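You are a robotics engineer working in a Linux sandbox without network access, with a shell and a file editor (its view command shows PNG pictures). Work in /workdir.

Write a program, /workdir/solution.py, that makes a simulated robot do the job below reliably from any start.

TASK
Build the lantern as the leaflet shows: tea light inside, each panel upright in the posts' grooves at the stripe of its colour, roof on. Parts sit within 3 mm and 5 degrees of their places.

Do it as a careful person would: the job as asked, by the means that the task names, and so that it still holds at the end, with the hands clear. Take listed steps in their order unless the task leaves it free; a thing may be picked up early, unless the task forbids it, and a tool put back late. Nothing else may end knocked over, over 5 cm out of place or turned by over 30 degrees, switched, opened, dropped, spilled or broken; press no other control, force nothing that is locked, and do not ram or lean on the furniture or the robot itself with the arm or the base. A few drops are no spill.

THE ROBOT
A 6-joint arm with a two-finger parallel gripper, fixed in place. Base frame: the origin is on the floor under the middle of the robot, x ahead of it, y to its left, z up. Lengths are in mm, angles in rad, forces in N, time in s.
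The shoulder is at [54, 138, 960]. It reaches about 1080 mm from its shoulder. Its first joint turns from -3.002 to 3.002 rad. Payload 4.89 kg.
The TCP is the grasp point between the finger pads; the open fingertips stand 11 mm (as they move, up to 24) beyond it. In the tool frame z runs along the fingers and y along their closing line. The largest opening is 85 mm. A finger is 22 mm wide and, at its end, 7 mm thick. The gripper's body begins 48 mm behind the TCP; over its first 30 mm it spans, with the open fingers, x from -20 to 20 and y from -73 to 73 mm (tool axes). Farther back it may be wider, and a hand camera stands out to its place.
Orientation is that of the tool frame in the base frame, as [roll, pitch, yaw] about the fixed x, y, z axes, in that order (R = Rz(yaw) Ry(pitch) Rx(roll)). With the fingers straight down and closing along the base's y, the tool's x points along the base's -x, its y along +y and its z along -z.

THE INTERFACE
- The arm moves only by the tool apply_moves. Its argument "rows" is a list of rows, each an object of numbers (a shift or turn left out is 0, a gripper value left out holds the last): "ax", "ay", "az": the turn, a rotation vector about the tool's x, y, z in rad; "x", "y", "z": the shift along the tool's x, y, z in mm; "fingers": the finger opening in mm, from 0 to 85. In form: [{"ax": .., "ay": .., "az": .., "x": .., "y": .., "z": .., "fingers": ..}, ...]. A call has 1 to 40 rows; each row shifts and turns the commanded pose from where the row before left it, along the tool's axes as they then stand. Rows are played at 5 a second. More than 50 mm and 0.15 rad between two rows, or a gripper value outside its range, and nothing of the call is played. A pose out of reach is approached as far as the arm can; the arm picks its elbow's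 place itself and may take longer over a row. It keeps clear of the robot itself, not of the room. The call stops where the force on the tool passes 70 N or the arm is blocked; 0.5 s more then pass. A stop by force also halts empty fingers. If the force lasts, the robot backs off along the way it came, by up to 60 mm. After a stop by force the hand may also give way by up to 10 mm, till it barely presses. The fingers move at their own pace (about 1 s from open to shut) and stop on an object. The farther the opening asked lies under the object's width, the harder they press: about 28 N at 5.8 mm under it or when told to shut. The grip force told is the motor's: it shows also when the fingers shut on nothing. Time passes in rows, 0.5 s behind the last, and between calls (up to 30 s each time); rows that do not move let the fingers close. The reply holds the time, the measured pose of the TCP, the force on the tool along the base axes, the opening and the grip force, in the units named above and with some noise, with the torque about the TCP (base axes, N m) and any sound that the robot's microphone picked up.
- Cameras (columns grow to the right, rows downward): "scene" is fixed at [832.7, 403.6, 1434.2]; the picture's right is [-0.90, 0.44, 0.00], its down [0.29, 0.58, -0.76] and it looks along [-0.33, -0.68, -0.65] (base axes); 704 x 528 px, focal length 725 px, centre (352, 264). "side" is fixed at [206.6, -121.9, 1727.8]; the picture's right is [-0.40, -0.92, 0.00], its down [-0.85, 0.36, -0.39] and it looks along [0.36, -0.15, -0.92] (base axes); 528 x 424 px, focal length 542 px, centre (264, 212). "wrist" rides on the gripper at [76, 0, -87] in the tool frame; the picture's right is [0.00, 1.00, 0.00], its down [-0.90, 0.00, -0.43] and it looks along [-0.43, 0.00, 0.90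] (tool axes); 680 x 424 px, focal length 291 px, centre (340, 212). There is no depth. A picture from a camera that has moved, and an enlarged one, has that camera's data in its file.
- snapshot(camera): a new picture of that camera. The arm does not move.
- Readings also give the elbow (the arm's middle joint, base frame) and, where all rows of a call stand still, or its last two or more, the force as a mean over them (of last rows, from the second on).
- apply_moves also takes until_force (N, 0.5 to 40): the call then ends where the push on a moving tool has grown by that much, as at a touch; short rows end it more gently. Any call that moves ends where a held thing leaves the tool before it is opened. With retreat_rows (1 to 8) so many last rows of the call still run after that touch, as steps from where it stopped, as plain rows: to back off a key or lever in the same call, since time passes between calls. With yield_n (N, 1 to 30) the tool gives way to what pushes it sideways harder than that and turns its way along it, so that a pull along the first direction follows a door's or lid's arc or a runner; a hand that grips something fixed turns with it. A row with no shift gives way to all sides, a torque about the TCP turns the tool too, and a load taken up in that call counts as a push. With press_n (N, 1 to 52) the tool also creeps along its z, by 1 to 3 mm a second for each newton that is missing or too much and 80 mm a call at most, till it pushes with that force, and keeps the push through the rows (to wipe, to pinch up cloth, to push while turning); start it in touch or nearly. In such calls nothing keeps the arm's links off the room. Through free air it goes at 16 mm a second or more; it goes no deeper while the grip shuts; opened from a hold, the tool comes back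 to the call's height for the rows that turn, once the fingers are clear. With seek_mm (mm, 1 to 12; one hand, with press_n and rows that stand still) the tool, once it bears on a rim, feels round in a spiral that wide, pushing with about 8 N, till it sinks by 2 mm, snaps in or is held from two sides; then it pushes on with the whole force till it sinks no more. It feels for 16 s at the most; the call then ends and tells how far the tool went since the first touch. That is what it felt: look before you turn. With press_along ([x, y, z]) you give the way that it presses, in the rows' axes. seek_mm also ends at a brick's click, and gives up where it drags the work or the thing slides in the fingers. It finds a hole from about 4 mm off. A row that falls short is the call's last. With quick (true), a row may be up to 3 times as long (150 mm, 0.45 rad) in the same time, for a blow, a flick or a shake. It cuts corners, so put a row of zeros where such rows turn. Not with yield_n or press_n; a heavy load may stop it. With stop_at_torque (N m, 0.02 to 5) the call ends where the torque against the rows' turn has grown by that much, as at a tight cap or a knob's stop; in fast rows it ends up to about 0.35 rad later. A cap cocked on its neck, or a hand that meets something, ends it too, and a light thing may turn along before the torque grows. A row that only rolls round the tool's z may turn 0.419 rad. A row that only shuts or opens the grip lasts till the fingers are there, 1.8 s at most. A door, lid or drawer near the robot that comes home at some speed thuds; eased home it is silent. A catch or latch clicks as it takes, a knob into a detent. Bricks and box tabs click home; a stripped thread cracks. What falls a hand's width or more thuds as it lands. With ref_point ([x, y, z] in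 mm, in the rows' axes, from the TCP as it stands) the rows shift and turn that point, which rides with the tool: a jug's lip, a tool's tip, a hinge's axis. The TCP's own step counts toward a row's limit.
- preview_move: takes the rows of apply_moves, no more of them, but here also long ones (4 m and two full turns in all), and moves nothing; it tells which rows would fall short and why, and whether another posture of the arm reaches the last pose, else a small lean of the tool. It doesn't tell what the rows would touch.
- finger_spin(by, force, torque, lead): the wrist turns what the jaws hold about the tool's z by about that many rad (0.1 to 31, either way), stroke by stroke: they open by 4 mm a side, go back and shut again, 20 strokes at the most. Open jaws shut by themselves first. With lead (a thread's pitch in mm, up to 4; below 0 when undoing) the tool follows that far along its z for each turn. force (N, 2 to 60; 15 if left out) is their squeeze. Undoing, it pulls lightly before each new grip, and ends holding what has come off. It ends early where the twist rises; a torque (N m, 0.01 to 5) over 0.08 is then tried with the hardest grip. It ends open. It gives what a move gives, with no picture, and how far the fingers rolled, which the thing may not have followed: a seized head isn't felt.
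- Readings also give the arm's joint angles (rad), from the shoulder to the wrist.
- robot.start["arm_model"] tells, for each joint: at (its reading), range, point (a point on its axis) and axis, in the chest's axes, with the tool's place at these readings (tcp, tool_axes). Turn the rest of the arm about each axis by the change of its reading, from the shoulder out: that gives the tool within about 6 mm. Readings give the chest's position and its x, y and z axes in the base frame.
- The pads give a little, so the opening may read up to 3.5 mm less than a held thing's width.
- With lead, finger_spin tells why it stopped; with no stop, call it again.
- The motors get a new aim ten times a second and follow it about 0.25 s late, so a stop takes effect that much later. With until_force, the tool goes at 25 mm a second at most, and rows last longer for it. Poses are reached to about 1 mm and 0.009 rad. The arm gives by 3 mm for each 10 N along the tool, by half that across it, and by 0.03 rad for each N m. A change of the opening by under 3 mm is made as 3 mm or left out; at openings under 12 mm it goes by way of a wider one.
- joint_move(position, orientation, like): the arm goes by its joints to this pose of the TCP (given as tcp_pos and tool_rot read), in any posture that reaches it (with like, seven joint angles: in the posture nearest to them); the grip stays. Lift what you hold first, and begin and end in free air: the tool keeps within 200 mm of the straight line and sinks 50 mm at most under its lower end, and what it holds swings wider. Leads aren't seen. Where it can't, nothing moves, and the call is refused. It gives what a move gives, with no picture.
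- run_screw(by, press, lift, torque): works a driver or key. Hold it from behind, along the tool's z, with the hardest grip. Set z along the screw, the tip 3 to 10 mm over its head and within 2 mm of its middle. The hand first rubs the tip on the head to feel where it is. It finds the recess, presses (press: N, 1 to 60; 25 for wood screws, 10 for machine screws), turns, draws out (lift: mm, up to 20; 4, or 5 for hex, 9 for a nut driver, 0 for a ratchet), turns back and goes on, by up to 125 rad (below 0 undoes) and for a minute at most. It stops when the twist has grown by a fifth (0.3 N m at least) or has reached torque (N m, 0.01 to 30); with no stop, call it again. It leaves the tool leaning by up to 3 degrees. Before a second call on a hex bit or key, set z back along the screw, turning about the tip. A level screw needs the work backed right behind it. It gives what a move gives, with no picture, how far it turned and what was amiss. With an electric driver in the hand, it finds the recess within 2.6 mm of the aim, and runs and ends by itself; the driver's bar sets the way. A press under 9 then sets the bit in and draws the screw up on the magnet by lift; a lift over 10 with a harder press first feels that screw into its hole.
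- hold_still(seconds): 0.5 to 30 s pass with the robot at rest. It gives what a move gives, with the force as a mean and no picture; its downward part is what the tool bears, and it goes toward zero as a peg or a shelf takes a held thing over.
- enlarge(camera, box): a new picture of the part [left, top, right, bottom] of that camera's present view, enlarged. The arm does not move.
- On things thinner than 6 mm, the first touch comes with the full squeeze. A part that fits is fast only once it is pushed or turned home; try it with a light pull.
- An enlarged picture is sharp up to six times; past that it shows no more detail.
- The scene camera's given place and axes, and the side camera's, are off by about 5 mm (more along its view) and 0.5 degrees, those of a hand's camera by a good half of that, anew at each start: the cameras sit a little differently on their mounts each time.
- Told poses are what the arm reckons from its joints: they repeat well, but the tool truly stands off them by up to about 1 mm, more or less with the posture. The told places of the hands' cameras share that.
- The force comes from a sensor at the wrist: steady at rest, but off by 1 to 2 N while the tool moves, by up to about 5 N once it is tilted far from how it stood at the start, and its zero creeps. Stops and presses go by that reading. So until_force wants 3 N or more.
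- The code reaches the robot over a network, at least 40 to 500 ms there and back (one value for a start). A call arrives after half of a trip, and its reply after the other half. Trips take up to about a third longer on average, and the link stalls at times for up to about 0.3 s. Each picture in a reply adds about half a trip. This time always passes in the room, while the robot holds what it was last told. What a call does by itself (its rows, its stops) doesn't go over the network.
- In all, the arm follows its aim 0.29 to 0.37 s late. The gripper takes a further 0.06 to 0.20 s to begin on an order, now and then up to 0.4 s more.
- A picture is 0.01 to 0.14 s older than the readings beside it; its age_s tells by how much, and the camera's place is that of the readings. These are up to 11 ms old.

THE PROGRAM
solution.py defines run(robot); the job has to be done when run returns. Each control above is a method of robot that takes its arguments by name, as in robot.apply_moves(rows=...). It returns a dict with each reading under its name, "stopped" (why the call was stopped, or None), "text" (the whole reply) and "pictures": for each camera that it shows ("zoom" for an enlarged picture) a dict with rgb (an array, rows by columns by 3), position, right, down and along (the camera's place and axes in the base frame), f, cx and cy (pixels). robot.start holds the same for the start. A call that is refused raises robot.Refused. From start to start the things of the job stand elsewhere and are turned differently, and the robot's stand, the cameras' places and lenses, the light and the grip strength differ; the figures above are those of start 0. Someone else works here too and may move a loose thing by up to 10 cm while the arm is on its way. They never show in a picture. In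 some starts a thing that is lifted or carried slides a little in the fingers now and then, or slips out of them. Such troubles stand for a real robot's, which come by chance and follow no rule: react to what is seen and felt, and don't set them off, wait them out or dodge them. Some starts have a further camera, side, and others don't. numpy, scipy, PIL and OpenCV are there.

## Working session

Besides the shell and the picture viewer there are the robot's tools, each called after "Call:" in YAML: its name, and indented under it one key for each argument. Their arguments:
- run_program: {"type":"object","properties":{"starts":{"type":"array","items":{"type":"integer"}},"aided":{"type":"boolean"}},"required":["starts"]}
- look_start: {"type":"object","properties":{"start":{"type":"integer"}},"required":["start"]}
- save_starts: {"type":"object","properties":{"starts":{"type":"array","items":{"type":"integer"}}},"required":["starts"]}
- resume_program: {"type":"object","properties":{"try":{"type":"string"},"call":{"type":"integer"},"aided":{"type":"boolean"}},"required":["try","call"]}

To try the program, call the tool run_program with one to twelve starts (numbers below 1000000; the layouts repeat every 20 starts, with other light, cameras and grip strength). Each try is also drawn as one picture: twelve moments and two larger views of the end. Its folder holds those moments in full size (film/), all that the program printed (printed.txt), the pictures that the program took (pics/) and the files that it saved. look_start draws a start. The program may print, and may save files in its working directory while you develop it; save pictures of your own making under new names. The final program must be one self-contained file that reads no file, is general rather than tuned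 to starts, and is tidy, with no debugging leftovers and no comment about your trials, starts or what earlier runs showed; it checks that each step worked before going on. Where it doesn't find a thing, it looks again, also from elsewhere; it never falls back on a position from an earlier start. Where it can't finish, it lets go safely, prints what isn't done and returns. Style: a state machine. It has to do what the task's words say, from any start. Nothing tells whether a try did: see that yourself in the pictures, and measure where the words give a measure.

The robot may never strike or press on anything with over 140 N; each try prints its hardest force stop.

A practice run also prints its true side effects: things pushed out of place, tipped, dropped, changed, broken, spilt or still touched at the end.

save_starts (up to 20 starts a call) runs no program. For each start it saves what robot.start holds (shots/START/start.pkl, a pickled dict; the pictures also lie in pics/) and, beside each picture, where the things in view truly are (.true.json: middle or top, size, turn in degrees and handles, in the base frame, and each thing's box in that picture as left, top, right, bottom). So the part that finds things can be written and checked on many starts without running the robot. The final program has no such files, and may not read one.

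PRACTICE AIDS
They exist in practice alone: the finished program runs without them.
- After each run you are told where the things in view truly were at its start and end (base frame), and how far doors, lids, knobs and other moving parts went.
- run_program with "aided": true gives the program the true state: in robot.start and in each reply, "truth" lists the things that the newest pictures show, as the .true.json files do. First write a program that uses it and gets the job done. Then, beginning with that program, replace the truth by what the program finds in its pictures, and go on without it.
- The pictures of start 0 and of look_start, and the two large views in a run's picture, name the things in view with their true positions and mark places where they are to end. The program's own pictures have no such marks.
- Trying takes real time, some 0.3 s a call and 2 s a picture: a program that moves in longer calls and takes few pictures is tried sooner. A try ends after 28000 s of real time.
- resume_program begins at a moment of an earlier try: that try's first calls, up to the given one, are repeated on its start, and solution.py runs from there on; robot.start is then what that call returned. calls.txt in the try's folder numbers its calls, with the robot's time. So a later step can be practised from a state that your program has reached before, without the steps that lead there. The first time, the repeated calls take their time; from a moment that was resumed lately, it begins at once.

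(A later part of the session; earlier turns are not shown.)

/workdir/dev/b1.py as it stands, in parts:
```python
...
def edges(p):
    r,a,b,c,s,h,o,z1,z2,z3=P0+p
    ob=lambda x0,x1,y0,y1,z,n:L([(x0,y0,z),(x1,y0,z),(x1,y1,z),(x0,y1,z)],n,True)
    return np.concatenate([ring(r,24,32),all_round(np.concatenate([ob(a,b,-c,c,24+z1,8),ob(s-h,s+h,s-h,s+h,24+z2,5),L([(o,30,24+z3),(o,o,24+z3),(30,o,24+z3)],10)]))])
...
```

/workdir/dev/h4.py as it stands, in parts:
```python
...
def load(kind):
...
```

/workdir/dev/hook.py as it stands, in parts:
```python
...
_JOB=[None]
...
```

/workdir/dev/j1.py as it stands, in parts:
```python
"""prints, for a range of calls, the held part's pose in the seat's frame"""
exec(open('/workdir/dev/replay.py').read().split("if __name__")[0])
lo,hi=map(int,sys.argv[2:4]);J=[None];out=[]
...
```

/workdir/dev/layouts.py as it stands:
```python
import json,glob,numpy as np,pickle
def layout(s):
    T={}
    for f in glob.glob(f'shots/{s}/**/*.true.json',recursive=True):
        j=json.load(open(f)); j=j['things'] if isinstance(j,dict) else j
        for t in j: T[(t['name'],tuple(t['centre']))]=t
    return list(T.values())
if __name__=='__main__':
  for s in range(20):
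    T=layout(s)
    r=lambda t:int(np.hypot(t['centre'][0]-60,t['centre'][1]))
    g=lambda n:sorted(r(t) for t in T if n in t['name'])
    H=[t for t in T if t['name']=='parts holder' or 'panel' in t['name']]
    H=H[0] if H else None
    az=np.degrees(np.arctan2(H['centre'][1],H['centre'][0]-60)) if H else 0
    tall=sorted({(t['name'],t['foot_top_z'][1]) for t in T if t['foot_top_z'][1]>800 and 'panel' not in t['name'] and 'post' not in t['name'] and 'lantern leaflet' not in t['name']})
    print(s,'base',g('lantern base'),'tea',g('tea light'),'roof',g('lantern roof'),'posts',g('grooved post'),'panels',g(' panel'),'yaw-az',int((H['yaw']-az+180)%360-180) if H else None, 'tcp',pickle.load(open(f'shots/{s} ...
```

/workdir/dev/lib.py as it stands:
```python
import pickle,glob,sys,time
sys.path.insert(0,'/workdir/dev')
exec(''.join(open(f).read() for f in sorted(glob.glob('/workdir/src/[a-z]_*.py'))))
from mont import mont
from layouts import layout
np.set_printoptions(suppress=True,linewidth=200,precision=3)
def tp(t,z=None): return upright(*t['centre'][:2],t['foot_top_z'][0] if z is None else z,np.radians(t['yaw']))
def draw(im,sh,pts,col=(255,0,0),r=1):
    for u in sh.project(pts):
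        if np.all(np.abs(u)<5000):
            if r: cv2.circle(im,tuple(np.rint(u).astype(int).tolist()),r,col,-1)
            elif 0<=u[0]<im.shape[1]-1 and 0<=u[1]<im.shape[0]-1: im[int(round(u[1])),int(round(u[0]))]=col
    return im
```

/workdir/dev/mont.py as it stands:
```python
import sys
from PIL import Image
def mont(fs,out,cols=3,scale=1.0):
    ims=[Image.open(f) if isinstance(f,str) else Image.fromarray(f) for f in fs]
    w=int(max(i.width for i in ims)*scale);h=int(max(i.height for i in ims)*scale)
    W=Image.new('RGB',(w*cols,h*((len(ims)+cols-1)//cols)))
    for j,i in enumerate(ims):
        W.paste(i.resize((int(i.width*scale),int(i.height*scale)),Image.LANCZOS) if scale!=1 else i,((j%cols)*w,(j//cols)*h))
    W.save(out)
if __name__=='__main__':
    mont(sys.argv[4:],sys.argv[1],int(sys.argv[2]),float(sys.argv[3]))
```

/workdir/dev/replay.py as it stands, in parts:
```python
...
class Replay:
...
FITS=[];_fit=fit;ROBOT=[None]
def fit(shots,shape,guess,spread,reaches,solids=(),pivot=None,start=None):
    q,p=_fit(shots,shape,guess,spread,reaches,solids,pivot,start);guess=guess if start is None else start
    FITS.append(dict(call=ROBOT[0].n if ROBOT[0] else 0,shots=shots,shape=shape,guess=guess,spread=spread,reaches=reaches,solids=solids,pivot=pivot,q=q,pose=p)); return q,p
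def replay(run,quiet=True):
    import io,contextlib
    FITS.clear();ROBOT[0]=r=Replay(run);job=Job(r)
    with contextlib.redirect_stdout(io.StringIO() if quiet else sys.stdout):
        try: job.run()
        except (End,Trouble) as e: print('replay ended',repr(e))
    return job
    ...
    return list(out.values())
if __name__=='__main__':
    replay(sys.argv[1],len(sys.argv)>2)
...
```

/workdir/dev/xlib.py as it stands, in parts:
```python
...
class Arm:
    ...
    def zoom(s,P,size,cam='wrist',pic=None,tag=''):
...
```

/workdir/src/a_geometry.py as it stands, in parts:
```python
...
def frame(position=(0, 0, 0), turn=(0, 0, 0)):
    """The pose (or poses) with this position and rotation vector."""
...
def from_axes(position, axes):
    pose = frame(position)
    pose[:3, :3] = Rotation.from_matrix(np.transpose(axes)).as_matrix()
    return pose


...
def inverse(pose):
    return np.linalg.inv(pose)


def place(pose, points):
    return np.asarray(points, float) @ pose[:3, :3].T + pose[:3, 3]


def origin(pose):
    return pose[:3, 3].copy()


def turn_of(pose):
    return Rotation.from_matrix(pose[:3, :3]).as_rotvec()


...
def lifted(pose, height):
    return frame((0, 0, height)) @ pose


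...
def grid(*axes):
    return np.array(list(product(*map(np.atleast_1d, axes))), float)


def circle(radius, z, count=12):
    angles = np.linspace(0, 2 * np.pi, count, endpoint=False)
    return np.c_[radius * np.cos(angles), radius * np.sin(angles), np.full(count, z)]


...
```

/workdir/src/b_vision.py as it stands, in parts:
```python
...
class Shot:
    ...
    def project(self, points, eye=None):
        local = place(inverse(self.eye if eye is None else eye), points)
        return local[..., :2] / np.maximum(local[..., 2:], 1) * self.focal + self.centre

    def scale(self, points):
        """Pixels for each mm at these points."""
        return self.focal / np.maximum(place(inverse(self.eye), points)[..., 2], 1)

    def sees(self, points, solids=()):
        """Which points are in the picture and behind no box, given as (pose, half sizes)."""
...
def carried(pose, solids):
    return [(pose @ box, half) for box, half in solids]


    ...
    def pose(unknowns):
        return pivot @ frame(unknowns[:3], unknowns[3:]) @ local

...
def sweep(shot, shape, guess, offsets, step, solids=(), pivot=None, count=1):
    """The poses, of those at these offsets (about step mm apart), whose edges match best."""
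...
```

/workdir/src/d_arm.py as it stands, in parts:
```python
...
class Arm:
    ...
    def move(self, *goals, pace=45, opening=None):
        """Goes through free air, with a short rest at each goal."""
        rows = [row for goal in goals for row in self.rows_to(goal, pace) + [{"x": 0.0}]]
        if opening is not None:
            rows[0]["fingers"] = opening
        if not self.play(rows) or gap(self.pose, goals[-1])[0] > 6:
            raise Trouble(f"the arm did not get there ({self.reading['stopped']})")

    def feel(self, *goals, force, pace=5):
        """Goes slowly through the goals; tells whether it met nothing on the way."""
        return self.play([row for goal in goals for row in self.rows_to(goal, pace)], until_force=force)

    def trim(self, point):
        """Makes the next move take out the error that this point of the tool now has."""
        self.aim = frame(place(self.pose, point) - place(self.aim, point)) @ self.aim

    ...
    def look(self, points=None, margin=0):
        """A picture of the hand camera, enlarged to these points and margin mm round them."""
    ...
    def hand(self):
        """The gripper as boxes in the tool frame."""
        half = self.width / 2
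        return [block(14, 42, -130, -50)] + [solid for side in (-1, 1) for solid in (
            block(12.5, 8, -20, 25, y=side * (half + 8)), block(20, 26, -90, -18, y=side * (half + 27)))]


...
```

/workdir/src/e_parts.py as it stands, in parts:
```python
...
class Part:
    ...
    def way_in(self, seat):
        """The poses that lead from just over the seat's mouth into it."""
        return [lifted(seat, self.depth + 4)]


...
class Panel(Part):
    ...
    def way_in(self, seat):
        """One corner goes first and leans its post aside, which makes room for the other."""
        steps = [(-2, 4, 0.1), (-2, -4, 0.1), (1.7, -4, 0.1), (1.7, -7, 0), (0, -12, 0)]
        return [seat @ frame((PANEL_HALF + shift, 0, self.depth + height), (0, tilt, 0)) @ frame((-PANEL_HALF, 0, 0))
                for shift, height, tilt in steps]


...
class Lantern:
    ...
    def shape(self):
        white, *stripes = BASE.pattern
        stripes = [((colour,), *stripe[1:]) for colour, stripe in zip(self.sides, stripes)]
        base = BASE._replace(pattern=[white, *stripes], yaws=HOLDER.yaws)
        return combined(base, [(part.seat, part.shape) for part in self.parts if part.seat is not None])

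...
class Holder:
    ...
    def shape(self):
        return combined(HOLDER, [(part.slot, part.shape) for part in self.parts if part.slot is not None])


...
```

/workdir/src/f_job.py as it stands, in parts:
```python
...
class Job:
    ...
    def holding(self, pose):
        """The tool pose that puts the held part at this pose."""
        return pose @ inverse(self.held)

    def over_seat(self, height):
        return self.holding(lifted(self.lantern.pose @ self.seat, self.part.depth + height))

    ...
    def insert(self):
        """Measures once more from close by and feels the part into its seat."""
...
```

Call:
resume_program:
  try: "018_start12"
  call: 156

```text
start 12: the program ran to its end; ended at 260 s after 13 calls; force stops 0; side effects: none; picture: runs/019_start12/film.png
truly, at the start (base frame, mm): lantern base middle [634.0, -380.0, 747.0], turned 168.0 degrees; grooved post middle [776.0, -102.0, 806.0], turned -138.0 degrees; grooved post middle [843.0, -176.0, 806.0], turned -138.0 degrees; grooved post middle [810.0, -139.0, 806.0], turned 42.0 degrees; grooved post middle [876.0, -214.0, 806.0], turned -48.0 degrees; heart panel middle [744.0, -201.0, 798.0], turned -138.0 degrees; tree panel middle [797.0, -261.0, 798.0], turned -138.0 degrees; star panel middle [718.0, -171.0, 798.0], turned -138.0 degrees; house panel middle [771.0, -231.0, 798.0], turned -138.0 degrees; battery tea light middle [445.0, -418.0, 753.0], turned 80.0 degrees; lantern roof middle [665.0, -658.0, 761.0], turned -154.0 degrees; parts holder middle [781.0, -198.0, 748.0], turned -138.0 degrees; pink long strip middle [397.0, -571.0, 744.0], turned -134.0 degrees; teal short strip middle [452.0, -602.0, 744.0], turned -136.0 degrees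; orange strip middle [296.0, -503.0, 744.0], turned -134.0 degrees
truly, at the end (base frame, mm): lantern base middle [634.0, -380.0, 747.0], turned 168.0 degrees; grooved post middle [689.0, -341.0, 806.0], turned 168.0 degrees; grooved post middle [599.0, -327.0, 806.0], turned -102.0 degrees; grooved post middle [668.0, -437.0, 806.0], turned 78.0 degrees; grooved post middle [580.0, -418.0, 806.0], turned -12.0 degrees; heart panel middle [744.0, -201.0, 798.0], turned -138.0 degrees; tree panel middle [797.0, -261.0, 798.0], turned -138.0 degrees; star panel middle [624.0, -428.0, 814.0], turned 168.0 degrees; house panel middle [680.0, -388.0, 830.0], turned 79.0 degrees; battery tea light middle [635.0, -379.0, 771.0], turned 96.0 degrees; lantern roof middle [665.0, -658.0, 761.0], turned -154.0 degrees; parts holder middle [780.0, -198.0, 748.0], turned -138.0 degrees; lantern leaflet middle [982.0, -435.0, 868.0], turned -126.0 degrees; teal short strip middle [452.0, -602.0, 744.0], turned -136.0 degrees; pink long strip middle [397.0, -571.0, 744.0], turned -134.0 degrees; pink short strip middle [457.0, -682.0, 744.0], turned -138.0 degrees
s [678.7, -390.2, 955.3] [0.6 0.4 0.1] [-0.05  0.1   0.01] 2.9 
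a [679.0, -390.3, 898.9] [0.8 0.1 0.8] [0.09 0.12 0.  ] 2.9 
0 [679.0, -389.9, 894.9] [0.5 0.5 0.8] [0.05 0.06 0.02] 2.9 
1 [679.0, -389.5, 891.0] [0.9 0.1 0.9] [0.12 0.08 0.  ] 2.9 
2 [679.1, -389.7, 887.3] [0.9 0.6 1.6] [0.  0.1 0. ] 2.9 
3 [679.1, -389.5, 883.6] [1.  0.1 2.5] [0.03 0.14 0.02] 2.9 
4 [679.1, -389.4, 880.3] [ 0.6 -0.1  3.7] [0.02 0.09 0.02] 2.9 
5 [679.1, -389.4, 877.4] [0.2 0.4 6.2] [0.02 0.08 0.03] 2.9 
6 [679.4, -389.4, 874.7] [0.4 0.6 8.4] [0.07 0.17 0.04] 2.9 
7 [679.3, -390.2, 872.5] [-0.4  0.4 12.5] [0.07 0.16 0.06] 3.2 
open [679.2, -390.4, 872.3] [0.6 0.1 0.2] [-0.01  0.09  0.01] 12.0
```

```bash
cd /workdir; cat > solution.py <<'E'
import numpy as np
def run(robot):
    r=robot.apply_moves(rows=[{'z':4.0}]*14,until_force=6)
    r=robot.apply_moves(rows=[{'fingers':20},{'x':0},{'x':0},{'x':0}])
    robot.apply_moves(rows=[{'z':-30.0},{'z':-30.0},{'x':-40.0},{'x':-40.0,'y':20},{'x':0}])
    robot.snapshot(camera='wrist')
    robot.enlarge(camera='wrist',box=[220,40,460,190])
    robot.snapshot(camera='scene')
E
```

```text
(no output)
```

Call:
resume_program:
  try: "018_start12"
  call: 156

```text
start 12: the program ran to its end; ended at 248 s after 6 calls; force stops 0; side effects: none; picture: runs/020_start12/film.png
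truly, at the start (base frame, mm): lantern base middle [634.0, -380.0, 747.0], turned 168.0 degrees; grooved post middle [776.0, -102.0, 806.0], turned -138.0 degrees; grooved post middle [843.0, -176.0, 806.0], turned -138.0 degrees; grooved post middle [810.0, -139.0, 806.0], turned 42.0 degrees; grooved post middle [876.0, -214.0, 806.0], turned -48.0 degrees; heart panel middle [744.0, -201.0, 798.0], turned -138.0 degrees; tree panel middle [797.0, -261.0, 798.0], turned -138.0 degrees; star panel middle [718.0, -171.0, 798.0], turned -138.0 degrees; house panel middle [771.0, -231.0, 798.0], turned -138.0 degrees; battery tea light middle [445.0, -418.0, 753.0], turned 80.0 degrees; lantern roof middle [665.0, -658.0, 761.0], turned -154.0 degrees; parts holder middle [781.0, -198.0, 748.0], turned -138.0 degrees; pink long strip middle [397.0, -571.0, 744.0], turned -134.0 degrees; teal short strip middle [452.0, -602.0, 744.0], turned -136.0 degrees; orange strip middle [296.0, -503.0, 744.0], turned -134.0 degrees
truly, at the end (base frame, mm): lantern base middle [634.0, -380.0, 747.0], turned 168.0 degrees; grooved post middle [688.0, -342.0, 806.0], turned 168.0 degrees; grooved post middle [599.0, -327.0, 806.0], turned -102.0 degrees; grooved post middle [668.0, -436.0, 806.0], turned 78.0 degrees; grooved post middle [580.0, -417.0, 806.0], turned -12.0 degrees; heart panel middle [744.0, -201.0, 798.0], turned -138.0 degrees; tree panel middle [797.0, -261.0, 798.0], turned -138.0 degrees; star panel middle [624.0, -427.0, 814.0], turned 168.0 degrees; house panel middle [679.0, -387.0, 846.0], turned 79.0 degrees; battery tea light middle [635.0, -379.0, 771.0], turned 96.0 degrees; lantern roof middle [665.0, -658.0, 761.0], turned -154.0 degrees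; lantern leaflet middle [982.0, -435.0, 868.0], turned -126.0 degrees; teal short strip middle [452.0, -602.0, 744.0], turned -136.0 degrees; parts holder middle [780.0, -198.0, 748.0], turned -138.0 degrees; pink long strip middle [397.0, -571.0, 744.0], turned -134.0 degrees; pink short strip middle [457.0, -682.0, 744.0], turned -138.0 degrees
```

```bash
cd /workdir; ls runs/020_start12/pics; python3 -c "
import cv2,glob,numpy as np
f=sorted(glob.glob('runs/020_start12/pics/*wrist.png'))[-1];g=sorted(glob.glob('runs/020_start12/pics/*zoom.png'))[-1]
cv2.imwrite('pics/a.png',np.hstack([cv2.imread(f),cv2.resize(cv2.imread(g),(680,424))]))"
```

```text
188_zoom.json
188_zoom.png
192_wrist.json
192_wrist.png
193_zoom.json
193_zoom.png
194_scene.json
194_scene.png
```

View /workdir/pics/a.png

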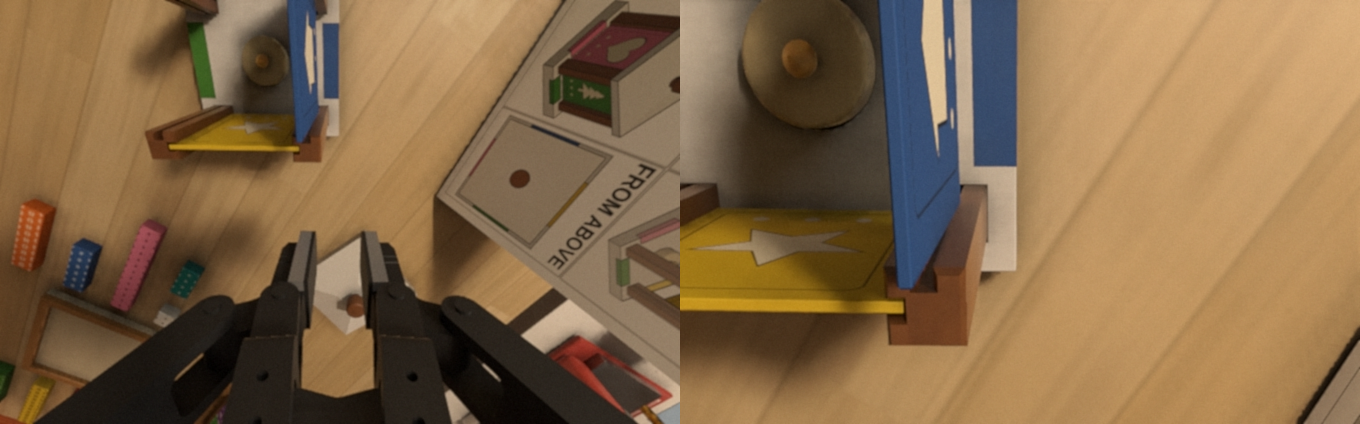

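```bash
cd /workdir; cat > dev/j2.py <<'E'
exec(open('/workdir/dev/replay.py').read().split("if __name__")[0])
J=[None];_l=Job.lantern_below;ims=[]
def lb(s):
    n0=len(FITS);r=_l(s);n=ROBOT[0].n
    if n in map(int,sys.argv[2:]):
        sh=FITS[n0]['shots'][0];S=s.lantern.pose@s.seat;cov=carried(sh.tool@s.held,PANEL.solids);im=(255*(sh.rgb/255)**.7).astype(np.uint8);im=cv2.resize(im,None,fx=2,fy=2,interpolation=cv2.INTER_CUBIC)
        for p in s.posts:
            g=s.lantern.pose@p.seat;leans=np.linspace(-.03,.03,13)
            oth=[x for o in s.parts if o.seat is not None and o is not p for x in carried(s.lantern.pose@o.seat,o.shape.solids)]
            st=sweep(sh,POST,g,grid(0,0,0,leans,leans,0),.7,cov+oth)[0]
            q,f=fit([sh],POST,g,(.2,.2,0,.01,.01,.01),FINE,cov+oth,start=st)
            top=lambda P:place(inverse(S)@P,(0,0,126))
            print(n,top(g).round(),round(q,2),(top(f)-top(g)).round(2),file=sys.stderr)
            pts=place(g,POST.edges[:,0]);pts=pts[sh.sees(pts,cov+oth+carried(g,POST.solids))]
            for u in sh.project(pts)*2+.5: cv2.circle(im,tuple(np.rint(u).astype(int).tolist()),1,(0,255,255),-1)
        c=sh.project(place(S,(0,0,110)))*2;ims.append(im[:,int(c[0])-150:int(c[0])+150])
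    return r
Job.lantern_below=lb
replay(sys.argv[1]);mont(ims,'pics/a.png',4)
E
python3 dev/j2.py 018_start12 149 153 184 188
```

```text
149 [ 45.   0. 110.] 0.83 [-0.15  0.64 -0.  ]
149 [-45.   0. 110.] 0.67 [-0.03  0.65 -0.  ]
149 [ 45.  90. 110.] 0.83 [-0.14  0.74 -0.  ]
149 [-45.  90. 110.] 0.67 [ 0.11  0.32 -0.  ]
153 [ 45.   0. 110.] 0.83 [-0.26  0.68 -0.  ]
153 [-45.  -0. 110.] 0.88 [-0.11  0.8  -0.  ]
153 [ 45.  90. 110.] 0.75 [-0.17  0.6  -0.  ]
153 [-45.  90. 110.] 0.75 [ 0.3   0.27 -0.  ]
184 [ 45.  -0. 110.] 0.81 [-0.34  0.92 -0.  ]
184 [-45.  -0. 110.] 0.66 [-0.08  0.88 -0.  ]
184 [ 45.  90. 110.] 0.72 [-0.16  0.65 -0.  ]
184 [-45.  90. 110.] 0.71 [ 0.1   0.31 -0.  ]
188 [ 45.   0. 110.] 0.86 [-0.33  0.86 -0.  ]
188 [-45.   0. 110.] 0.64 [ 0.12  0.87 -0.  ]
188 [ 45.  90. 110.] 0.73 [-0.08  0.62 -0.  ]
188 [-45.  90. 110.] 0.65 [ 0.26  0.19 -0.  ]
```

View /workdir/pics/a.png

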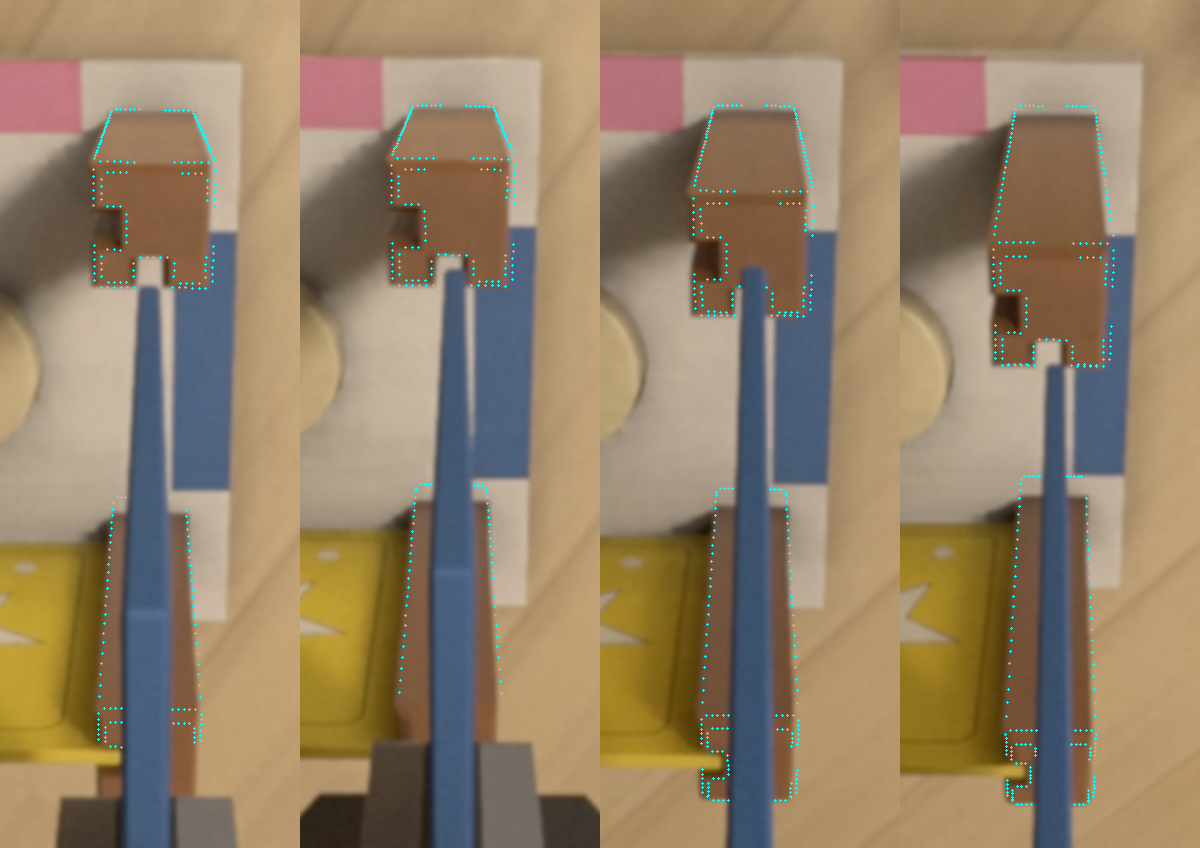

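```bash
cd /workdir; cat > dev/inject.py <<'E'
"""inject.py RUN CALL: pickles the job's state as it is when call CALL+1 is about to be made"""
exec(open('/workdir/dev/replay.py').read().split("if __name__")[0])
import io,contextlib
ROBOT[0]=r=Replay(sys.argv[1]);r.log=r.log[:int(sys.argv[2])];job=Job(r)
aims=[];_rt=Arm.rows_to;_pl=Arm.play;last=[None]
def pl(s,rows,**o):
    x=_pl(s,rows,**o);last[0]=s.aim.copy();return x
Arm.play=pl
with contextlib.redirect_stdout(io.StringIO()):
    try: job.run()
    except End: pass
st=dict(job={k:getattr(job,k) for k in('table','seat','gripped','held')},part=job.parts.index(job.part) if job.part else None,
 parts=[dict(p.__dict__) for p in job.parts],lantern=(job.lantern.pose,job.lantern.sides),holder=job.holder.pose,
 arm=dict(mount=job.arm.mount,wood=job.arm.wood,aim=last[0]),start=r.start)
pickle.dump(st,open('/workdir/dev/state.pkl','wb'))
E
cat > dev/resume.py <<'E'

def restored(robot):
    st=_pk.load(open('/workdir/dev/state.pkl','rb'));now=robot.start;robot.start=st['start'];job=Job(robot)
    job.__dict__.update(st['job']);job.arm.__dict__.update(st['arm']);job.holder.pose=st['holder'];job.lantern.pose,job.lantern.sides=st['lantern']
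    for p,d in zip(job.parts,st['parts']): p.__dict__.update(d)
    job.part=None if st['part'] is None else job.parts[st['part']];job.arm.reading=robot.hold_still(seconds=.5);_JOB[0]=job
    return job
E
cat > exp.sh <<'E'
#!/bin/bash
cd /workdir; cat src/[a-z]_*.py dev/hook.py dev/resume.py $1 > solution.py
E
chmod +x exp.sh; python3 dev/inject.py 018_start12 153
cat > dev/e1.py <<'E'
def _run(robot):
    job=restored(robot);arm,part=job.arm,job.part;seat0=job.lantern.pose@job.seat
    rel=lambda:origin(inverse(seat0)@arm.pose@job.held).round(1)
    for dy in (0,.8,1.6,-.6,.8,2.2,0,.8):
        seat=seat0@frame((0,dy,0))
        first,*further=map(job.holding,part.way_in(seat))
        arm.feel(first,force=6);arm.trim(place(job.held,part.entry_point));out=[]
        for p in further:
            arm.feel(p,force=6,pace=3);out.append(rel()[:2])
            if dy==0: arm.look(place(seat0,[(-45,0,110),(45,0,110)]),15)
        arm.feel(job.holding(lifted(seat,28)),force=4,pace=4);f=robot.hold_still(seconds=.5)['force'];arm.look()
        print(dy,*out,rel(),f)
        arm.move(job.over_seat(14),pace=10)
E
./exp.sh dev/e1.py
```

```text
(no output)
```

Call:
resume_program:
  try: "018_start12"
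  call: 153

```text
start 12: the program ran to its end; ended at 368 s after 81 calls; force stops 0; side effects: luminary house is still touched; picture: runs/021_start12/film.png
truly, at the start (base frame, mm): lantern base middle [634.0, -380.0, 747.0], turned 168.0 degrees; grooved post middle [776.0, -102.0, 806.0], turned -138.0 degrees; grooved post middle [843.0, -176.0, 806.0], turned -138.0 degrees; grooved post middle [810.0, -139.0, 806.0], turned 42.0 degrees; grooved post middle [876.0, -214.0, 806.0], turned -48.0 degrees; heart panel middle [744.0, -201.0, 798.0], turned -138.0 degrees; tree panel middle [797.0, -261.0, 798.0], turned -138.0 degrees; star panel middle [718.0, -171.0, 798.0], turned -138.0 degrees; house panel middle [771.0, -231.0, 798.0], turned -138.0 degrees; battery tea light middle [445.0, -418.0, 753.0], turned 80.0 degrees; lantern roof middle [665.0, -658.0, 761.0], turned -154.0 degrees; parts holder middle [781.0, -198.0, 748.0], turned -138.0 degrees; pink long strip middle [397.0, -571.0, 744.0], turned -134.0 degrees; teal short strip middle [452.0, -602.0, 744.0], turned -136.0 degrees; orange strip middle [296.0, -503.0, 744.0], turned -134.0 degrees
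truly, at the end (base frame, mm): lantern base middle [635.0, -380.0, 747.0], turned 168.0 degrees; grooved post middle [688.0, -345.0, 806.0], turned 168.0 degrees; grooved post middle [599.0, -326.0, 806.0], turned -102.0 degrees; grooved post middle [669.0, -433.0, 806.0], turned 78.0 degrees; grooved post middle [581.0, -415.0, 806.0], turned -12.0 degrees; heart panel middle [744.0, -201.0, 798.0], turned -138.0 degrees; tree panel middle [797.0, -261.0, 798.0], turned -138.0 degrees; star panel middle [625.0, -424.0, 814.0], turned 168.0 degrees; house panel middle [681.0, -377.0, 948.0], turned 78.0 degrees; battery tea light middle [635.0, -379.0, 771.0], turned 96.0 degrees; lantern roof middle [665.0, -658.0, 761.0], turned -154.0 degrees; parts holder middle [780.0, -198.0, 748.0], turned -138.0 degrees; lantern leaflet middle [982.0, -435.0, 868.0], turned -126.0 degrees; teal short strip middle [452.0, -602.0, 744.0], turned -136.0 degrees; pink long strip middle [397.0, -571.0, 744.0], turned -134.0 degrees; pink short strip middle [457.0, -682.0, 744.0], turned -138.0 degrees
0.8 [-1.4  1. ] [1.5 0.5] [1.5 0.3] [-0.4  0.6] [-0.5  0.6 72.1] [-0.2, -1.6, 0.9]
```

```bash
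cd /workdir; cat runs/021_start12/out.txt; python3 -c "
import cv2,glob,numpy as np,sys
sys.path.insert(0,'dev');from mont import mont
f=sorted(glob.glob('runs/021_start12/pics/*wrist.png'))[-8:];g=sorted(glob.glob('runs/021_start12/pics/*zoom.png'))[-8:]
mont([cv2.imread(x)[:,260:420,::-1] for x in g]+[cv2.imread(x)[:,260:420,::-1] for x in f],'pics/a.png',8)"
```

```text
0 [-1.8  0.4] [1.9 0.3] [1.4 0. ] [0.3 0.2] [ 0.6 -0.  27.7] [0.4, 0.4, 1.7]
0.8 [-2.1  0.7] [1.6 0.6] [2.1 1.2] [0.2 1.7] [ 0.2  1.1 27.7] [0.9, 0.0, 0.0]
1.6 [-1.9  1.2] [1.6 1.6] [1.5 1.7] [-0.2  1.5] [ 0.3  1.5 27.9] [0.7, -0.4, 0.2]
-0.6 [-2.1 -0.5] [ 1.4 -0.7] [ 2.1 -0.8] [ 0.3 -0.7] [ 0.4 -0.3 28.8] [-0.3, -0.1, 1.9]
0.8 [-2.2  0.6] [1.8 1.2] [1.5 0.3] [0.1 0.5] [ 0.5  0.3 28.2] [-0.1, 0.2, 1.3]
2.2 [-0.8  2.6] [2.2 2.6] [1.6 3.1] [0.4 3.3] [ 0.3  2.2 28.6] [0.9, 0.0, 1.3]
0 [-1.7 -0.3] [ 1.9 -0.3] [ 1.5 -0.5] [-0.1 -0.3] [ 0.2 -0.3 28.2] [0.1, 0.5, 1.8]
   [78] STOP stopped in row 10: touch [-0.1, -1.5, 0.9] 2.9
0.8 [-1.4  1. ] [1.5 0.5] [1.5 0.3] [-0.4  0.6] [-0.5  0.6 72.1] [-0.2, -1.6, 0.9]
```

View /workdir/pics/a.png

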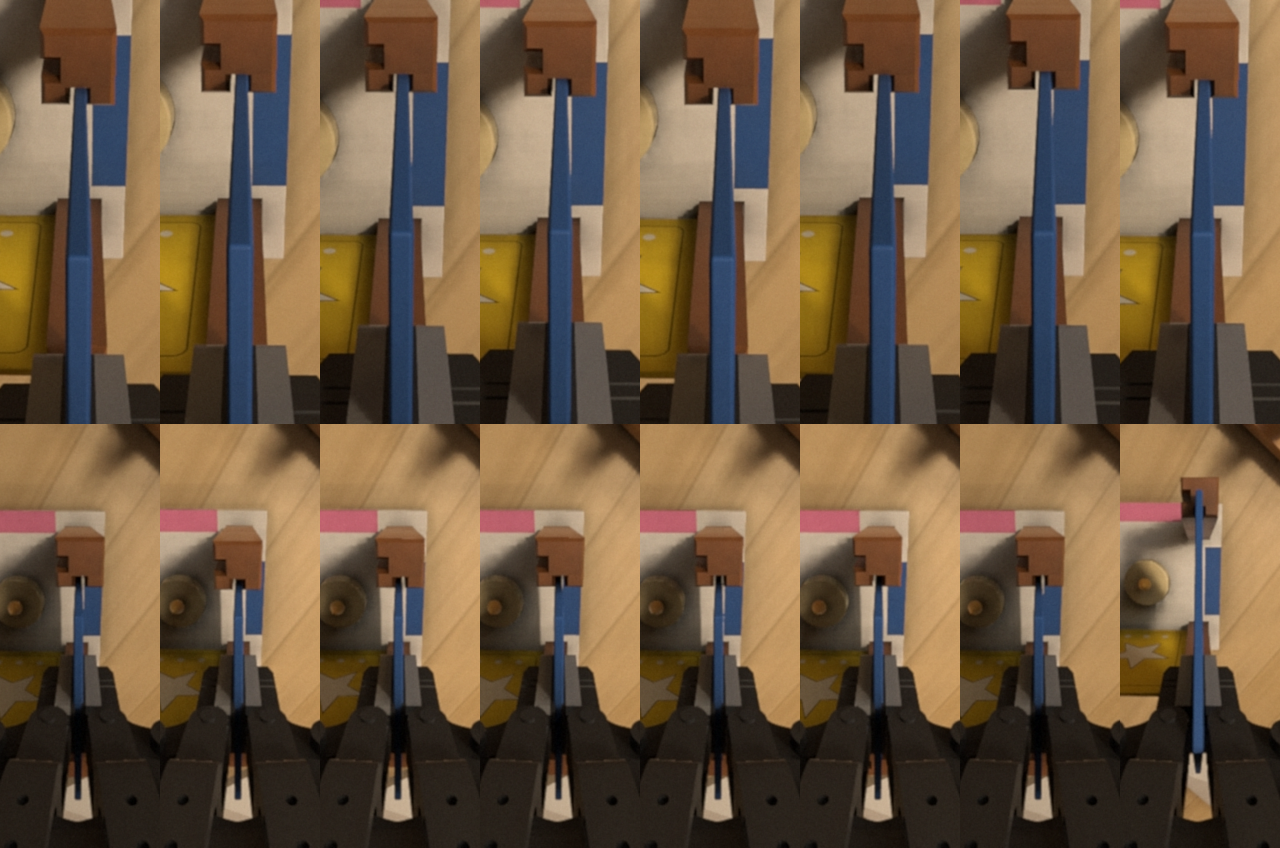

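```bash
cd /workdir; cat > dev/e1.py <<'E'
def _run(robot):
    job=restored(robot);arm,part=job.arm,job.part;seat0=job.lantern.pose@job.seat
    rel=lambda:origin(inverse(seat0)@arm.pose@job.held).round(1)
    for dy in (0,-.6,1.3,2.2,-.3,2.8,0,.8,2.4,0):
        seat=seat0@frame((0,dy,0))
        first,*further=map(job.holding,part.way_in(seat))
        arm.feel(first,force=6);arm.trim(place(job.held,part.entry_point));out=[]
        arm.feel(*further,force=6,pace=3);out.append(rel()[:2])
        arm.feel(*[job.holding(seat@frame((0,y,110-d))) for y,d in ((2,20),(-2,36),(0,44))],force=6,pace=2.5);out.append(rel()[:2])
        arm.feel(job.holding(lifted(seat,26)),force=4,pace=4);f=robot.hold_still(seconds=.5)['force'];arm.look()
        print(dy,*out,rel(),f)
        arm.move(job.over_seat(14),pace=10)
E
./exp.sh dev/e1.py
```

```text
(no output)
```

Call:
resume_program:
  try: "018_start12"
  call: 153

```text
start 12: the program ran to its end; ended at 396 s after 71 calls; force stops 0; side effects: luminary house is still touched; picture: runs/022_start12/film.png
truly, at the start (base frame, mm): lantern base middle [634.0, -380.0, 747.0], turned 168.0 degrees; grooved post middle [776.0, -102.0, 806.0], turned -138.0 degrees; grooved post middle [843.0, -176.0, 806.0], turned -138.0 degrees; grooved post middle [810.0, -139.0, 806.0], turned 42.0 degrees; grooved post middle [876.0, -214.0, 806.0], turned -48.0 degrees; heart panel middle [744.0, -201.0, 798.0], turned -138.0 degrees; tree panel middle [797.0, -261.0, 798.0], turned -138.0 degrees; star panel middle [718.0, -171.0, 798.0], turned -138.0 degrees; house panel middle [771.0, -231.0, 798.0], turned -138.0 degrees; battery tea light middle [445.0, -418.0, 753.0], turned 80.0 degrees; lantern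 roof middle [665.0, -658.0, 761.0], turned -154.0 degrees; parts holder middle [781.0, -198.0, 748.0], turned -138.0 degrees; pink long strip middle [397.0, -571.0, 744.0], turned -134.0 degrees; teal short strip middle [452.0, -602.0, 744.0], turned -136.0 degrees; orange strip middle [296.0, -503.0, 744.0], turned -134.0 degrees
truly, at the end (base frame, mm): lantern base middle [634.0, -380.0, 747.0], turned 168.0 degrees; grooved post middle [687.0, -345.0, 806.0], turned 169.0 degrees; grooved post middle [599.0, -327.0, 806.0], turned -102.0 degrees; grooved post middle [669.0, -433.0, 806.0], turned 78.0 degrees; grooved post middle [581.0, -415.0, 806.0], turned -12.0 degrees; heart panel middle [744.0, -201.0, 798.0], turned -138.0 degrees; tree panel middle [797.0, -261.0, 798.0], turned -138.0 degrees; star panel middle [625.0, -424.0, 814.0], turned 168.0 degrees; house panel middle [680.0, -387.0, 938.0], turned 78.0 degrees; battery tea light middle [635.0, -379.0, 771.0], turned 96.0 degrees; lantern roof middle [665.0, -658.0, 761.0], turned -154.0 degrees; parts holder middle [780.0, -198.0, 748.0], turned -138.0 degrees; lantern leaflet middle [982.0, -435.0, 868.0], turned -126.0 degrees; teal short strip middle [452.0, -602.0, 744.0], turned -136.0 degrees; pink long strip middle [397.0, -571.0, 744.0], turned -134.0 degrees; pink short strip middle [457.0, -682.0, 744.0], turned -138.0 degrees
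0 [ 0.  -0.6] [ 0.  -0.6] [ 0.3 -0.1 25.1] [0.5, -0.3, 0.4]
```

```bash
cd /workdir; cat runs/022_start12/out.txt
```

```text
0 [0.5 0.3] [0.6 0.5] [ 0.2  0.5 26. ] [0.4, -0.2, 0.3]
-0.6 [-0.  -1.6] [-0.2 -0.7] [-0.3 -0.4 25.1] [0.2, 0.1, 0.5]
1.3 [-0.7  2.1] [-0.4  2. ] [-0.2  1.4 25.3] [0.6, 0.0, 0.2]
2.2 [0. 2.] [0.2 1.9] [ 0.2  1.5 26.4] [1.1, -0.6, 0.3]
-0.3 [-0.  -0.7] [-0.  -0.7] [ 0.1 -0.1 26. ] [0.3, 0.4, 0.6]
2.8 [0.4 2.2] [0.4 2.1] [ 0.   1.9 26. ] [0.8, -0.3, 0.6]
0 [-0.3  0.2] [-0.1  0.3] [-0.1  0.5 25.1] [0.8, -0.5, -0.3]
0.8 [-0.6  0.7] [-0.5  0.8] [-0.6  0.4 26.2] [0.6, -0.8, 0.8]
2.4 [-0.1  2.1] [-0.3  2.2] [ 0.   2.  26.7] [0.6, -0.5, 0.3]
0 [ 0.  -0.6] [ 0.  -0.6] [ 0.3 -0.1 25.1] [0.5, -0.3, 0.4]
```

```bash
cd /workdir; cat > dev/j3.py <<'E'
exec(open('/workdir/dev/replay.py').read().split("if __name__")[0])
J=[None];_l=Job.lantern_below;ims=[]
def lb(s):
    n0=len(FITS);r=_l(s);n=ROBOT[0].n
    if n in map(int,sys.argv[2:]):
        sh=FITS[n0]['shots'][0];S=s.lantern.pose@s.seat;H=sh.tool@s.held;cov=carried(H,POST.solids);im=(255*(sh.rgb/255)**.7).astype(np.uint8);K=5;im=cv2.resize(im,None,fx=K,fy=K,interpolation=cv2.INTER_CUBIC)
        for P,shape,col in ((s.lantern.pose,BASE,(0,255,255)),(H,POST,(255,0,0))):
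            pts=place(P,shape.edges[:,0]);pts=pts[sh.sees(pts,cov)]
            for u in sh.project(pts)*K+(K-1)/2: cv2.circle(im,tuple(np.rint(u).astype(int).tolist()),2,col,-1)
        c=sh.project(place(S,(0,0,16)))*K;ims.append(cv2.getRectSubPix(im,(320,420),(float(c[0]),float(c[1])+60)))
        print(n,'held in seat',origin(inverse(S)@H).round(2),'tool x in seat',(inverse(S)@sh.tool)[:3,0].round(1),sh.scale([origin(S)]),file=sys.stderr)
    return r
Job.lantern_below=lb
replay(sys.argv[1]);mont(ims,'pics/a.png',4)
E
python3 dev/j3.py 018_start7 113 122 131 140
```

```text
113 held in seat [-2.47  0.34 29.87] tool x in seat [ 0. -1.  0.] [1.871]
122 held in seat [-1.97  0.52 30.09] tool x in seat [ 0. -1.  0.] [1.866]
131 held in seat [-2.05  0.42 29.98] tool x in seat [-0. -1.  0.] [1.875]
140 held in seat [-1.74  0.87 30.55] tool x in seat [ 0. -1.  0.] [1.861]
```

View /workdir/pics/a.png

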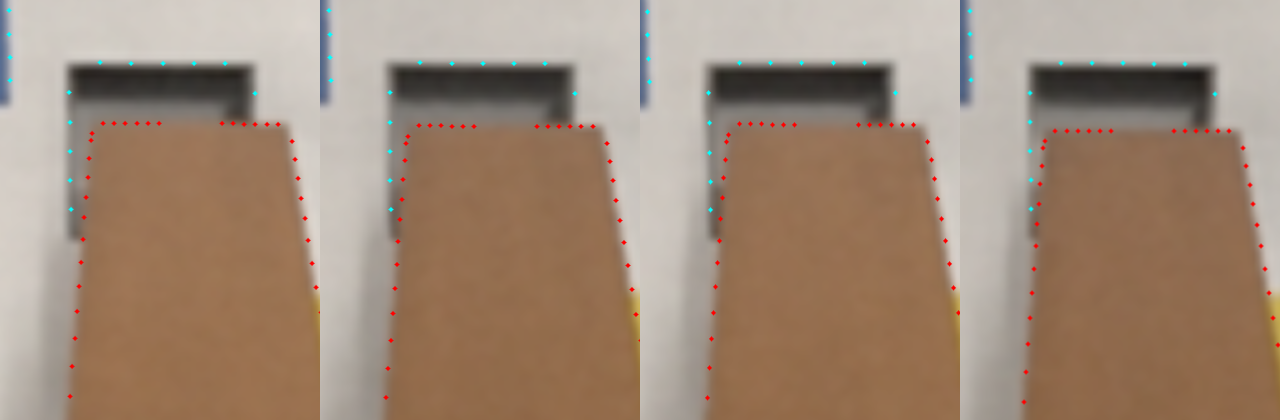

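```bash
cd /workdir; cat > dev/j4.py <<'E'
exec(open('/workdir/dev/lib.py').read())
P=lambda r:frame(r["tcp_pos"], Rotation.from_euler("xyz", r["tool_rot"]).as_rotvec())
class R: pass
for run in sys.argv[1:]:
    st,log=pickle.load(open(f'runs/{run}/log.pkl','rb'));r=R();r.start=st;arm=Arm(r);last=st;E=[]
    print(run,'start',turn_of(inverse(P(st))@arm.aim)*1000, origin(arm.lens),turn_of(arm.lens))
    for i,(k,kw,x) in enumerate(log,1):
        if 'tcp_pos' in x and k=='apply_moves': last=x
        for c,p in x.get('pictures',{}).items():
            if kw.get('camera')=='wrist':
                t=from_axes(p['position'],[p[k] for k in('right','down','along')])@inverse(arm.lens);e=inverse(P(last))@t;E.append(np.r_[i,origin(e),turn_of(e)*1000])
    E=np.array(E);print(E.mean(0)[1:].round(2),E.std(0)[1:].round(2))
    if len(sys.argv)==2: print(E[(E[:,0]>75)&(E[:,0]<125)].round(1))
E
python3 dev/j4.py 018_start7;python3 dev/j4.py 018_start6 018_start12; python3 -c "
import pickle;st,log=pickle.load(open('runs/018_start7/log.pkl','rb'))
for i in (110,111,112): k,kw,r=log[i];print(k,{a:b for a,b in r.items() if a not in('pictures','text')},[{a:b for a,b in p.items() if a!='rgb'} for p in r.get('pictures',{}).values()])"
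```

```text
018_start7 start [ 0.293 -0.299  1.193] [ 76.473  -0.707 -87.122] [-0.348 -0.35   1.542]
[-0.51  0.64 -0.35 -1.04 -0.35  0.3 ] [0.38 0.52 0.19 1.27 0.99 0.66]
[[ 80.   -0.8   0.6  -0.2  -0.3  -0.9  -0.5]
 [ 82.   -0.3   0.1  -0.4   0.6  -0.7  -0.6]
 [ 83.   -0.2   0.1  -0.4   0.6  -0.8  -0.5]
 [ 89.   -0.9   0.4  -0.3  -0.3  -0.3  -0.1]
 [ 90.   -1.    0.6  -0.3  -0.6  -0.1  -0.4]
 [ 93.   -0.7   0.6  -0.6  -1.3  -0.4   0.4]
 [ 94.   -0.8   0.5  -0.6  -1.2  -0.4   0.4]
 [ 99.   -1.1   0.7  -0.4  -1.3  -0.2   0.5]
 [101.   -0.4   0.   -0.6   0.5  -0.8   0.9]
 [102.   -0.5  -0.1  -0.6   0.5  -1.    1. ]
 [108.   -0.1   1.4  -0.4  -2.8   0.4  -0.8]
 [109.   -0.1   1.4  -0.4  -2.7   0.5  -1.3]
 [112.   -0.3   1.6  -0.   -2.8   0.7   0.6]
 [113.   -0.3   1.7  -0.1  -2.8   0.7   0.6]
 [117.   -0.3   1.3  -0.1  -2.6   0.5   0.7]
 [118.   -0.3   1.3  -0.1  -2.7   0.5   0.7]
 [121.   -0.5   1.5  -0.5  -2.8   0.5   0.6]
 [122.   -0.5   1.5  -0.5  -2.8   0.5   0.6]]
018_start6 start [-0.392  0.399 -0.392] [ 76.522   0.48  -87.294] [-0.351 -0.35   1.542]
[ 0.21 -0.13 -0.04 -0.45  1.1  -0.12] [0.43 0.22 0.19 1.19 1.21 0.67]
018_start12 start [ 0.293 -0.001  0.007] [ 76.      0.117 -87.1  ] [-0.35  -0.349  1.543]
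[ 0.35  0.24 -0.05 -0.44  1.14  0.24] [0.42 0.25 0.17 0.78 1.17 0.65]
apply_moves {'stopped': None, 't': 172.7, 'tcp_pos': [510.6, -208.9, 886.3], 'tool_rot': [3.14, -0.005, 0.524], 'force': [0.2, 0.3, 0.4], 'ft_torque': [-0.04, 0.04, 0.02], 'grip_width': 18.1, 'finger_force': 22.6, 'joint angles': [-0.71, 0.178, 0.0, 2.084, 2.265, 1.566, 1.908], 'elbow': [122.1, -44.0, 1377.9], "joints allow a turn about the tool's z of": [1.047, -4.887], 'chest position': [-0.1, 0.1, 960.0], 'chest axes': [[1.0, 0.0, 0.0], [0.0, 1.0, 0.0], [0.0, 0.0, 1.0]]} []
enlarge {'stopped': None, '1.93 times; it has an f, cx and cy of its own': ''} [{'position': array([ 576.4, -171.5,  973.9]), 'right': array([ 0.4999, -0.8662,  0.003 ]), 'down': array([-0.7844, -0.4512,  0.4257]), 'along': array([-0.3673, -0.2151, -0.9049]), 'f': 561.0, 'cx': 321.7, 'cy': 109.9, 'age_s': 0.086}]
enlarge {'stopped': None, '1.50 times; it has an f, cx and cy of its own': ''} [{'position': array([ 576.4, -171.6,  974. ]), 'right': array([ 0.4999, -0.8662,  0.003 ]), 'down': array([-0.7844, -0.4512,  0.4257]), 'along': array([-0.3673, -0.2151, -0.9049]), 'f': 437.2, 'cx': 502.9, 'cy': 105.8, 'age_s': 0.082}]
```

```bash
cd /workdir; cat > dev/j5.py <<'E'
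exec(open('/workdir/dev/replay.py').read().split("if __name__")[0])
_look=Arm.look;_al=Arm.align;_fo=Job.follow;_ad=adjust
def look(s,*a):
    sh=_look(s,*a)
    if MODE: sh.told=s.pose@s.lens;sh.eye=sh.told@s.mount;sh.tool=s.pose;sh.covers=carried(sh.tool,s.hand())
    return sh
def al(s,seen,g):
    e=seen@inverse(g);A.append(np.r_[e[0,3],e[1,3],turn_of(e)*1000]);return _al(s,seen,g)
def fo(s,thing,*a):
    r=_fo(s,thing,*a)
    if thing is s.lantern: L.append(origin(thing.pose))
    return r
def adjust(views,*a):
    r=_ad(views,*a)
    if len(views)>3: Q.append(r[1])
    return r
Arm.look=look;Arm.align=al;Job.follow=fo
_R=Replay.__init__
def ri(s,run): _R(s,run);s.log=s.log[:118]
Replay.__init__=ri
for run in sys.argv[1:]:
    for MODE in (0,1):
        A=[];L=[];Q=[];j=replay(run);L=np.array(L)
        print(run,MODE,'q',round(Q[-1],3),'table',round(j.table,2),'first align',A[0].round(1),'L',L.mean(0)[:2].round(1),L.std(0)[:2].round(2))
E
python3 dev/j5.py 018_start6 018_start7 018_start12
```

```text
018_start6 0 q 0.976 table 735.42 first align [-0.8  1.2  5.2 -0.6 -0.3] L [ 507.9 -361.2] [0.62 0.41]Traceback (most recent call last):
  File "/workdir/dev/j5.py", line 24, in <module>
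    print(run,MODE,'q',round(Q[-1],3),'table',round(j.table,2),'first align',A[0].round(1),'L',L.mean(0)[:2].round(1),L.std(0)[:2].round(2))
                                                                             ~^^^
IndexError: list index out of range
```

```bash
cd /workdir; sed -i 's/j=replay(run);L=np.array(L)/j=replay(run,MODE==0);L=np.array(L);print(Q)/' dev/j5.py; python3 dev/j5.py 018_start6 2>&1 | head -20
```

```text
[0.98171768707483, 0.9761904761904762]
018_start6 0 q 0.976 table 735.42 first align [-0.8  1.2  5.2 -0.6 -0.3] L [ 507.9 -361.2] [0.62 0.41]
replay ended End('call 21 enlarge')
[0.9545068027210885, 0.9489795918367347]
Traceback (most recent call last):
  File "/workdir/dev/j5.py", line 24, in <module>
    print(run,MODE,'q',round(Q[-1],3),'table',round(j.table,2),'first align',A[0].round(1),'L',L.mean(0)[:2].round(1),L.std(0)[:2].round(2))
                                                                             ~^^^
IndexError: list index out of range
```

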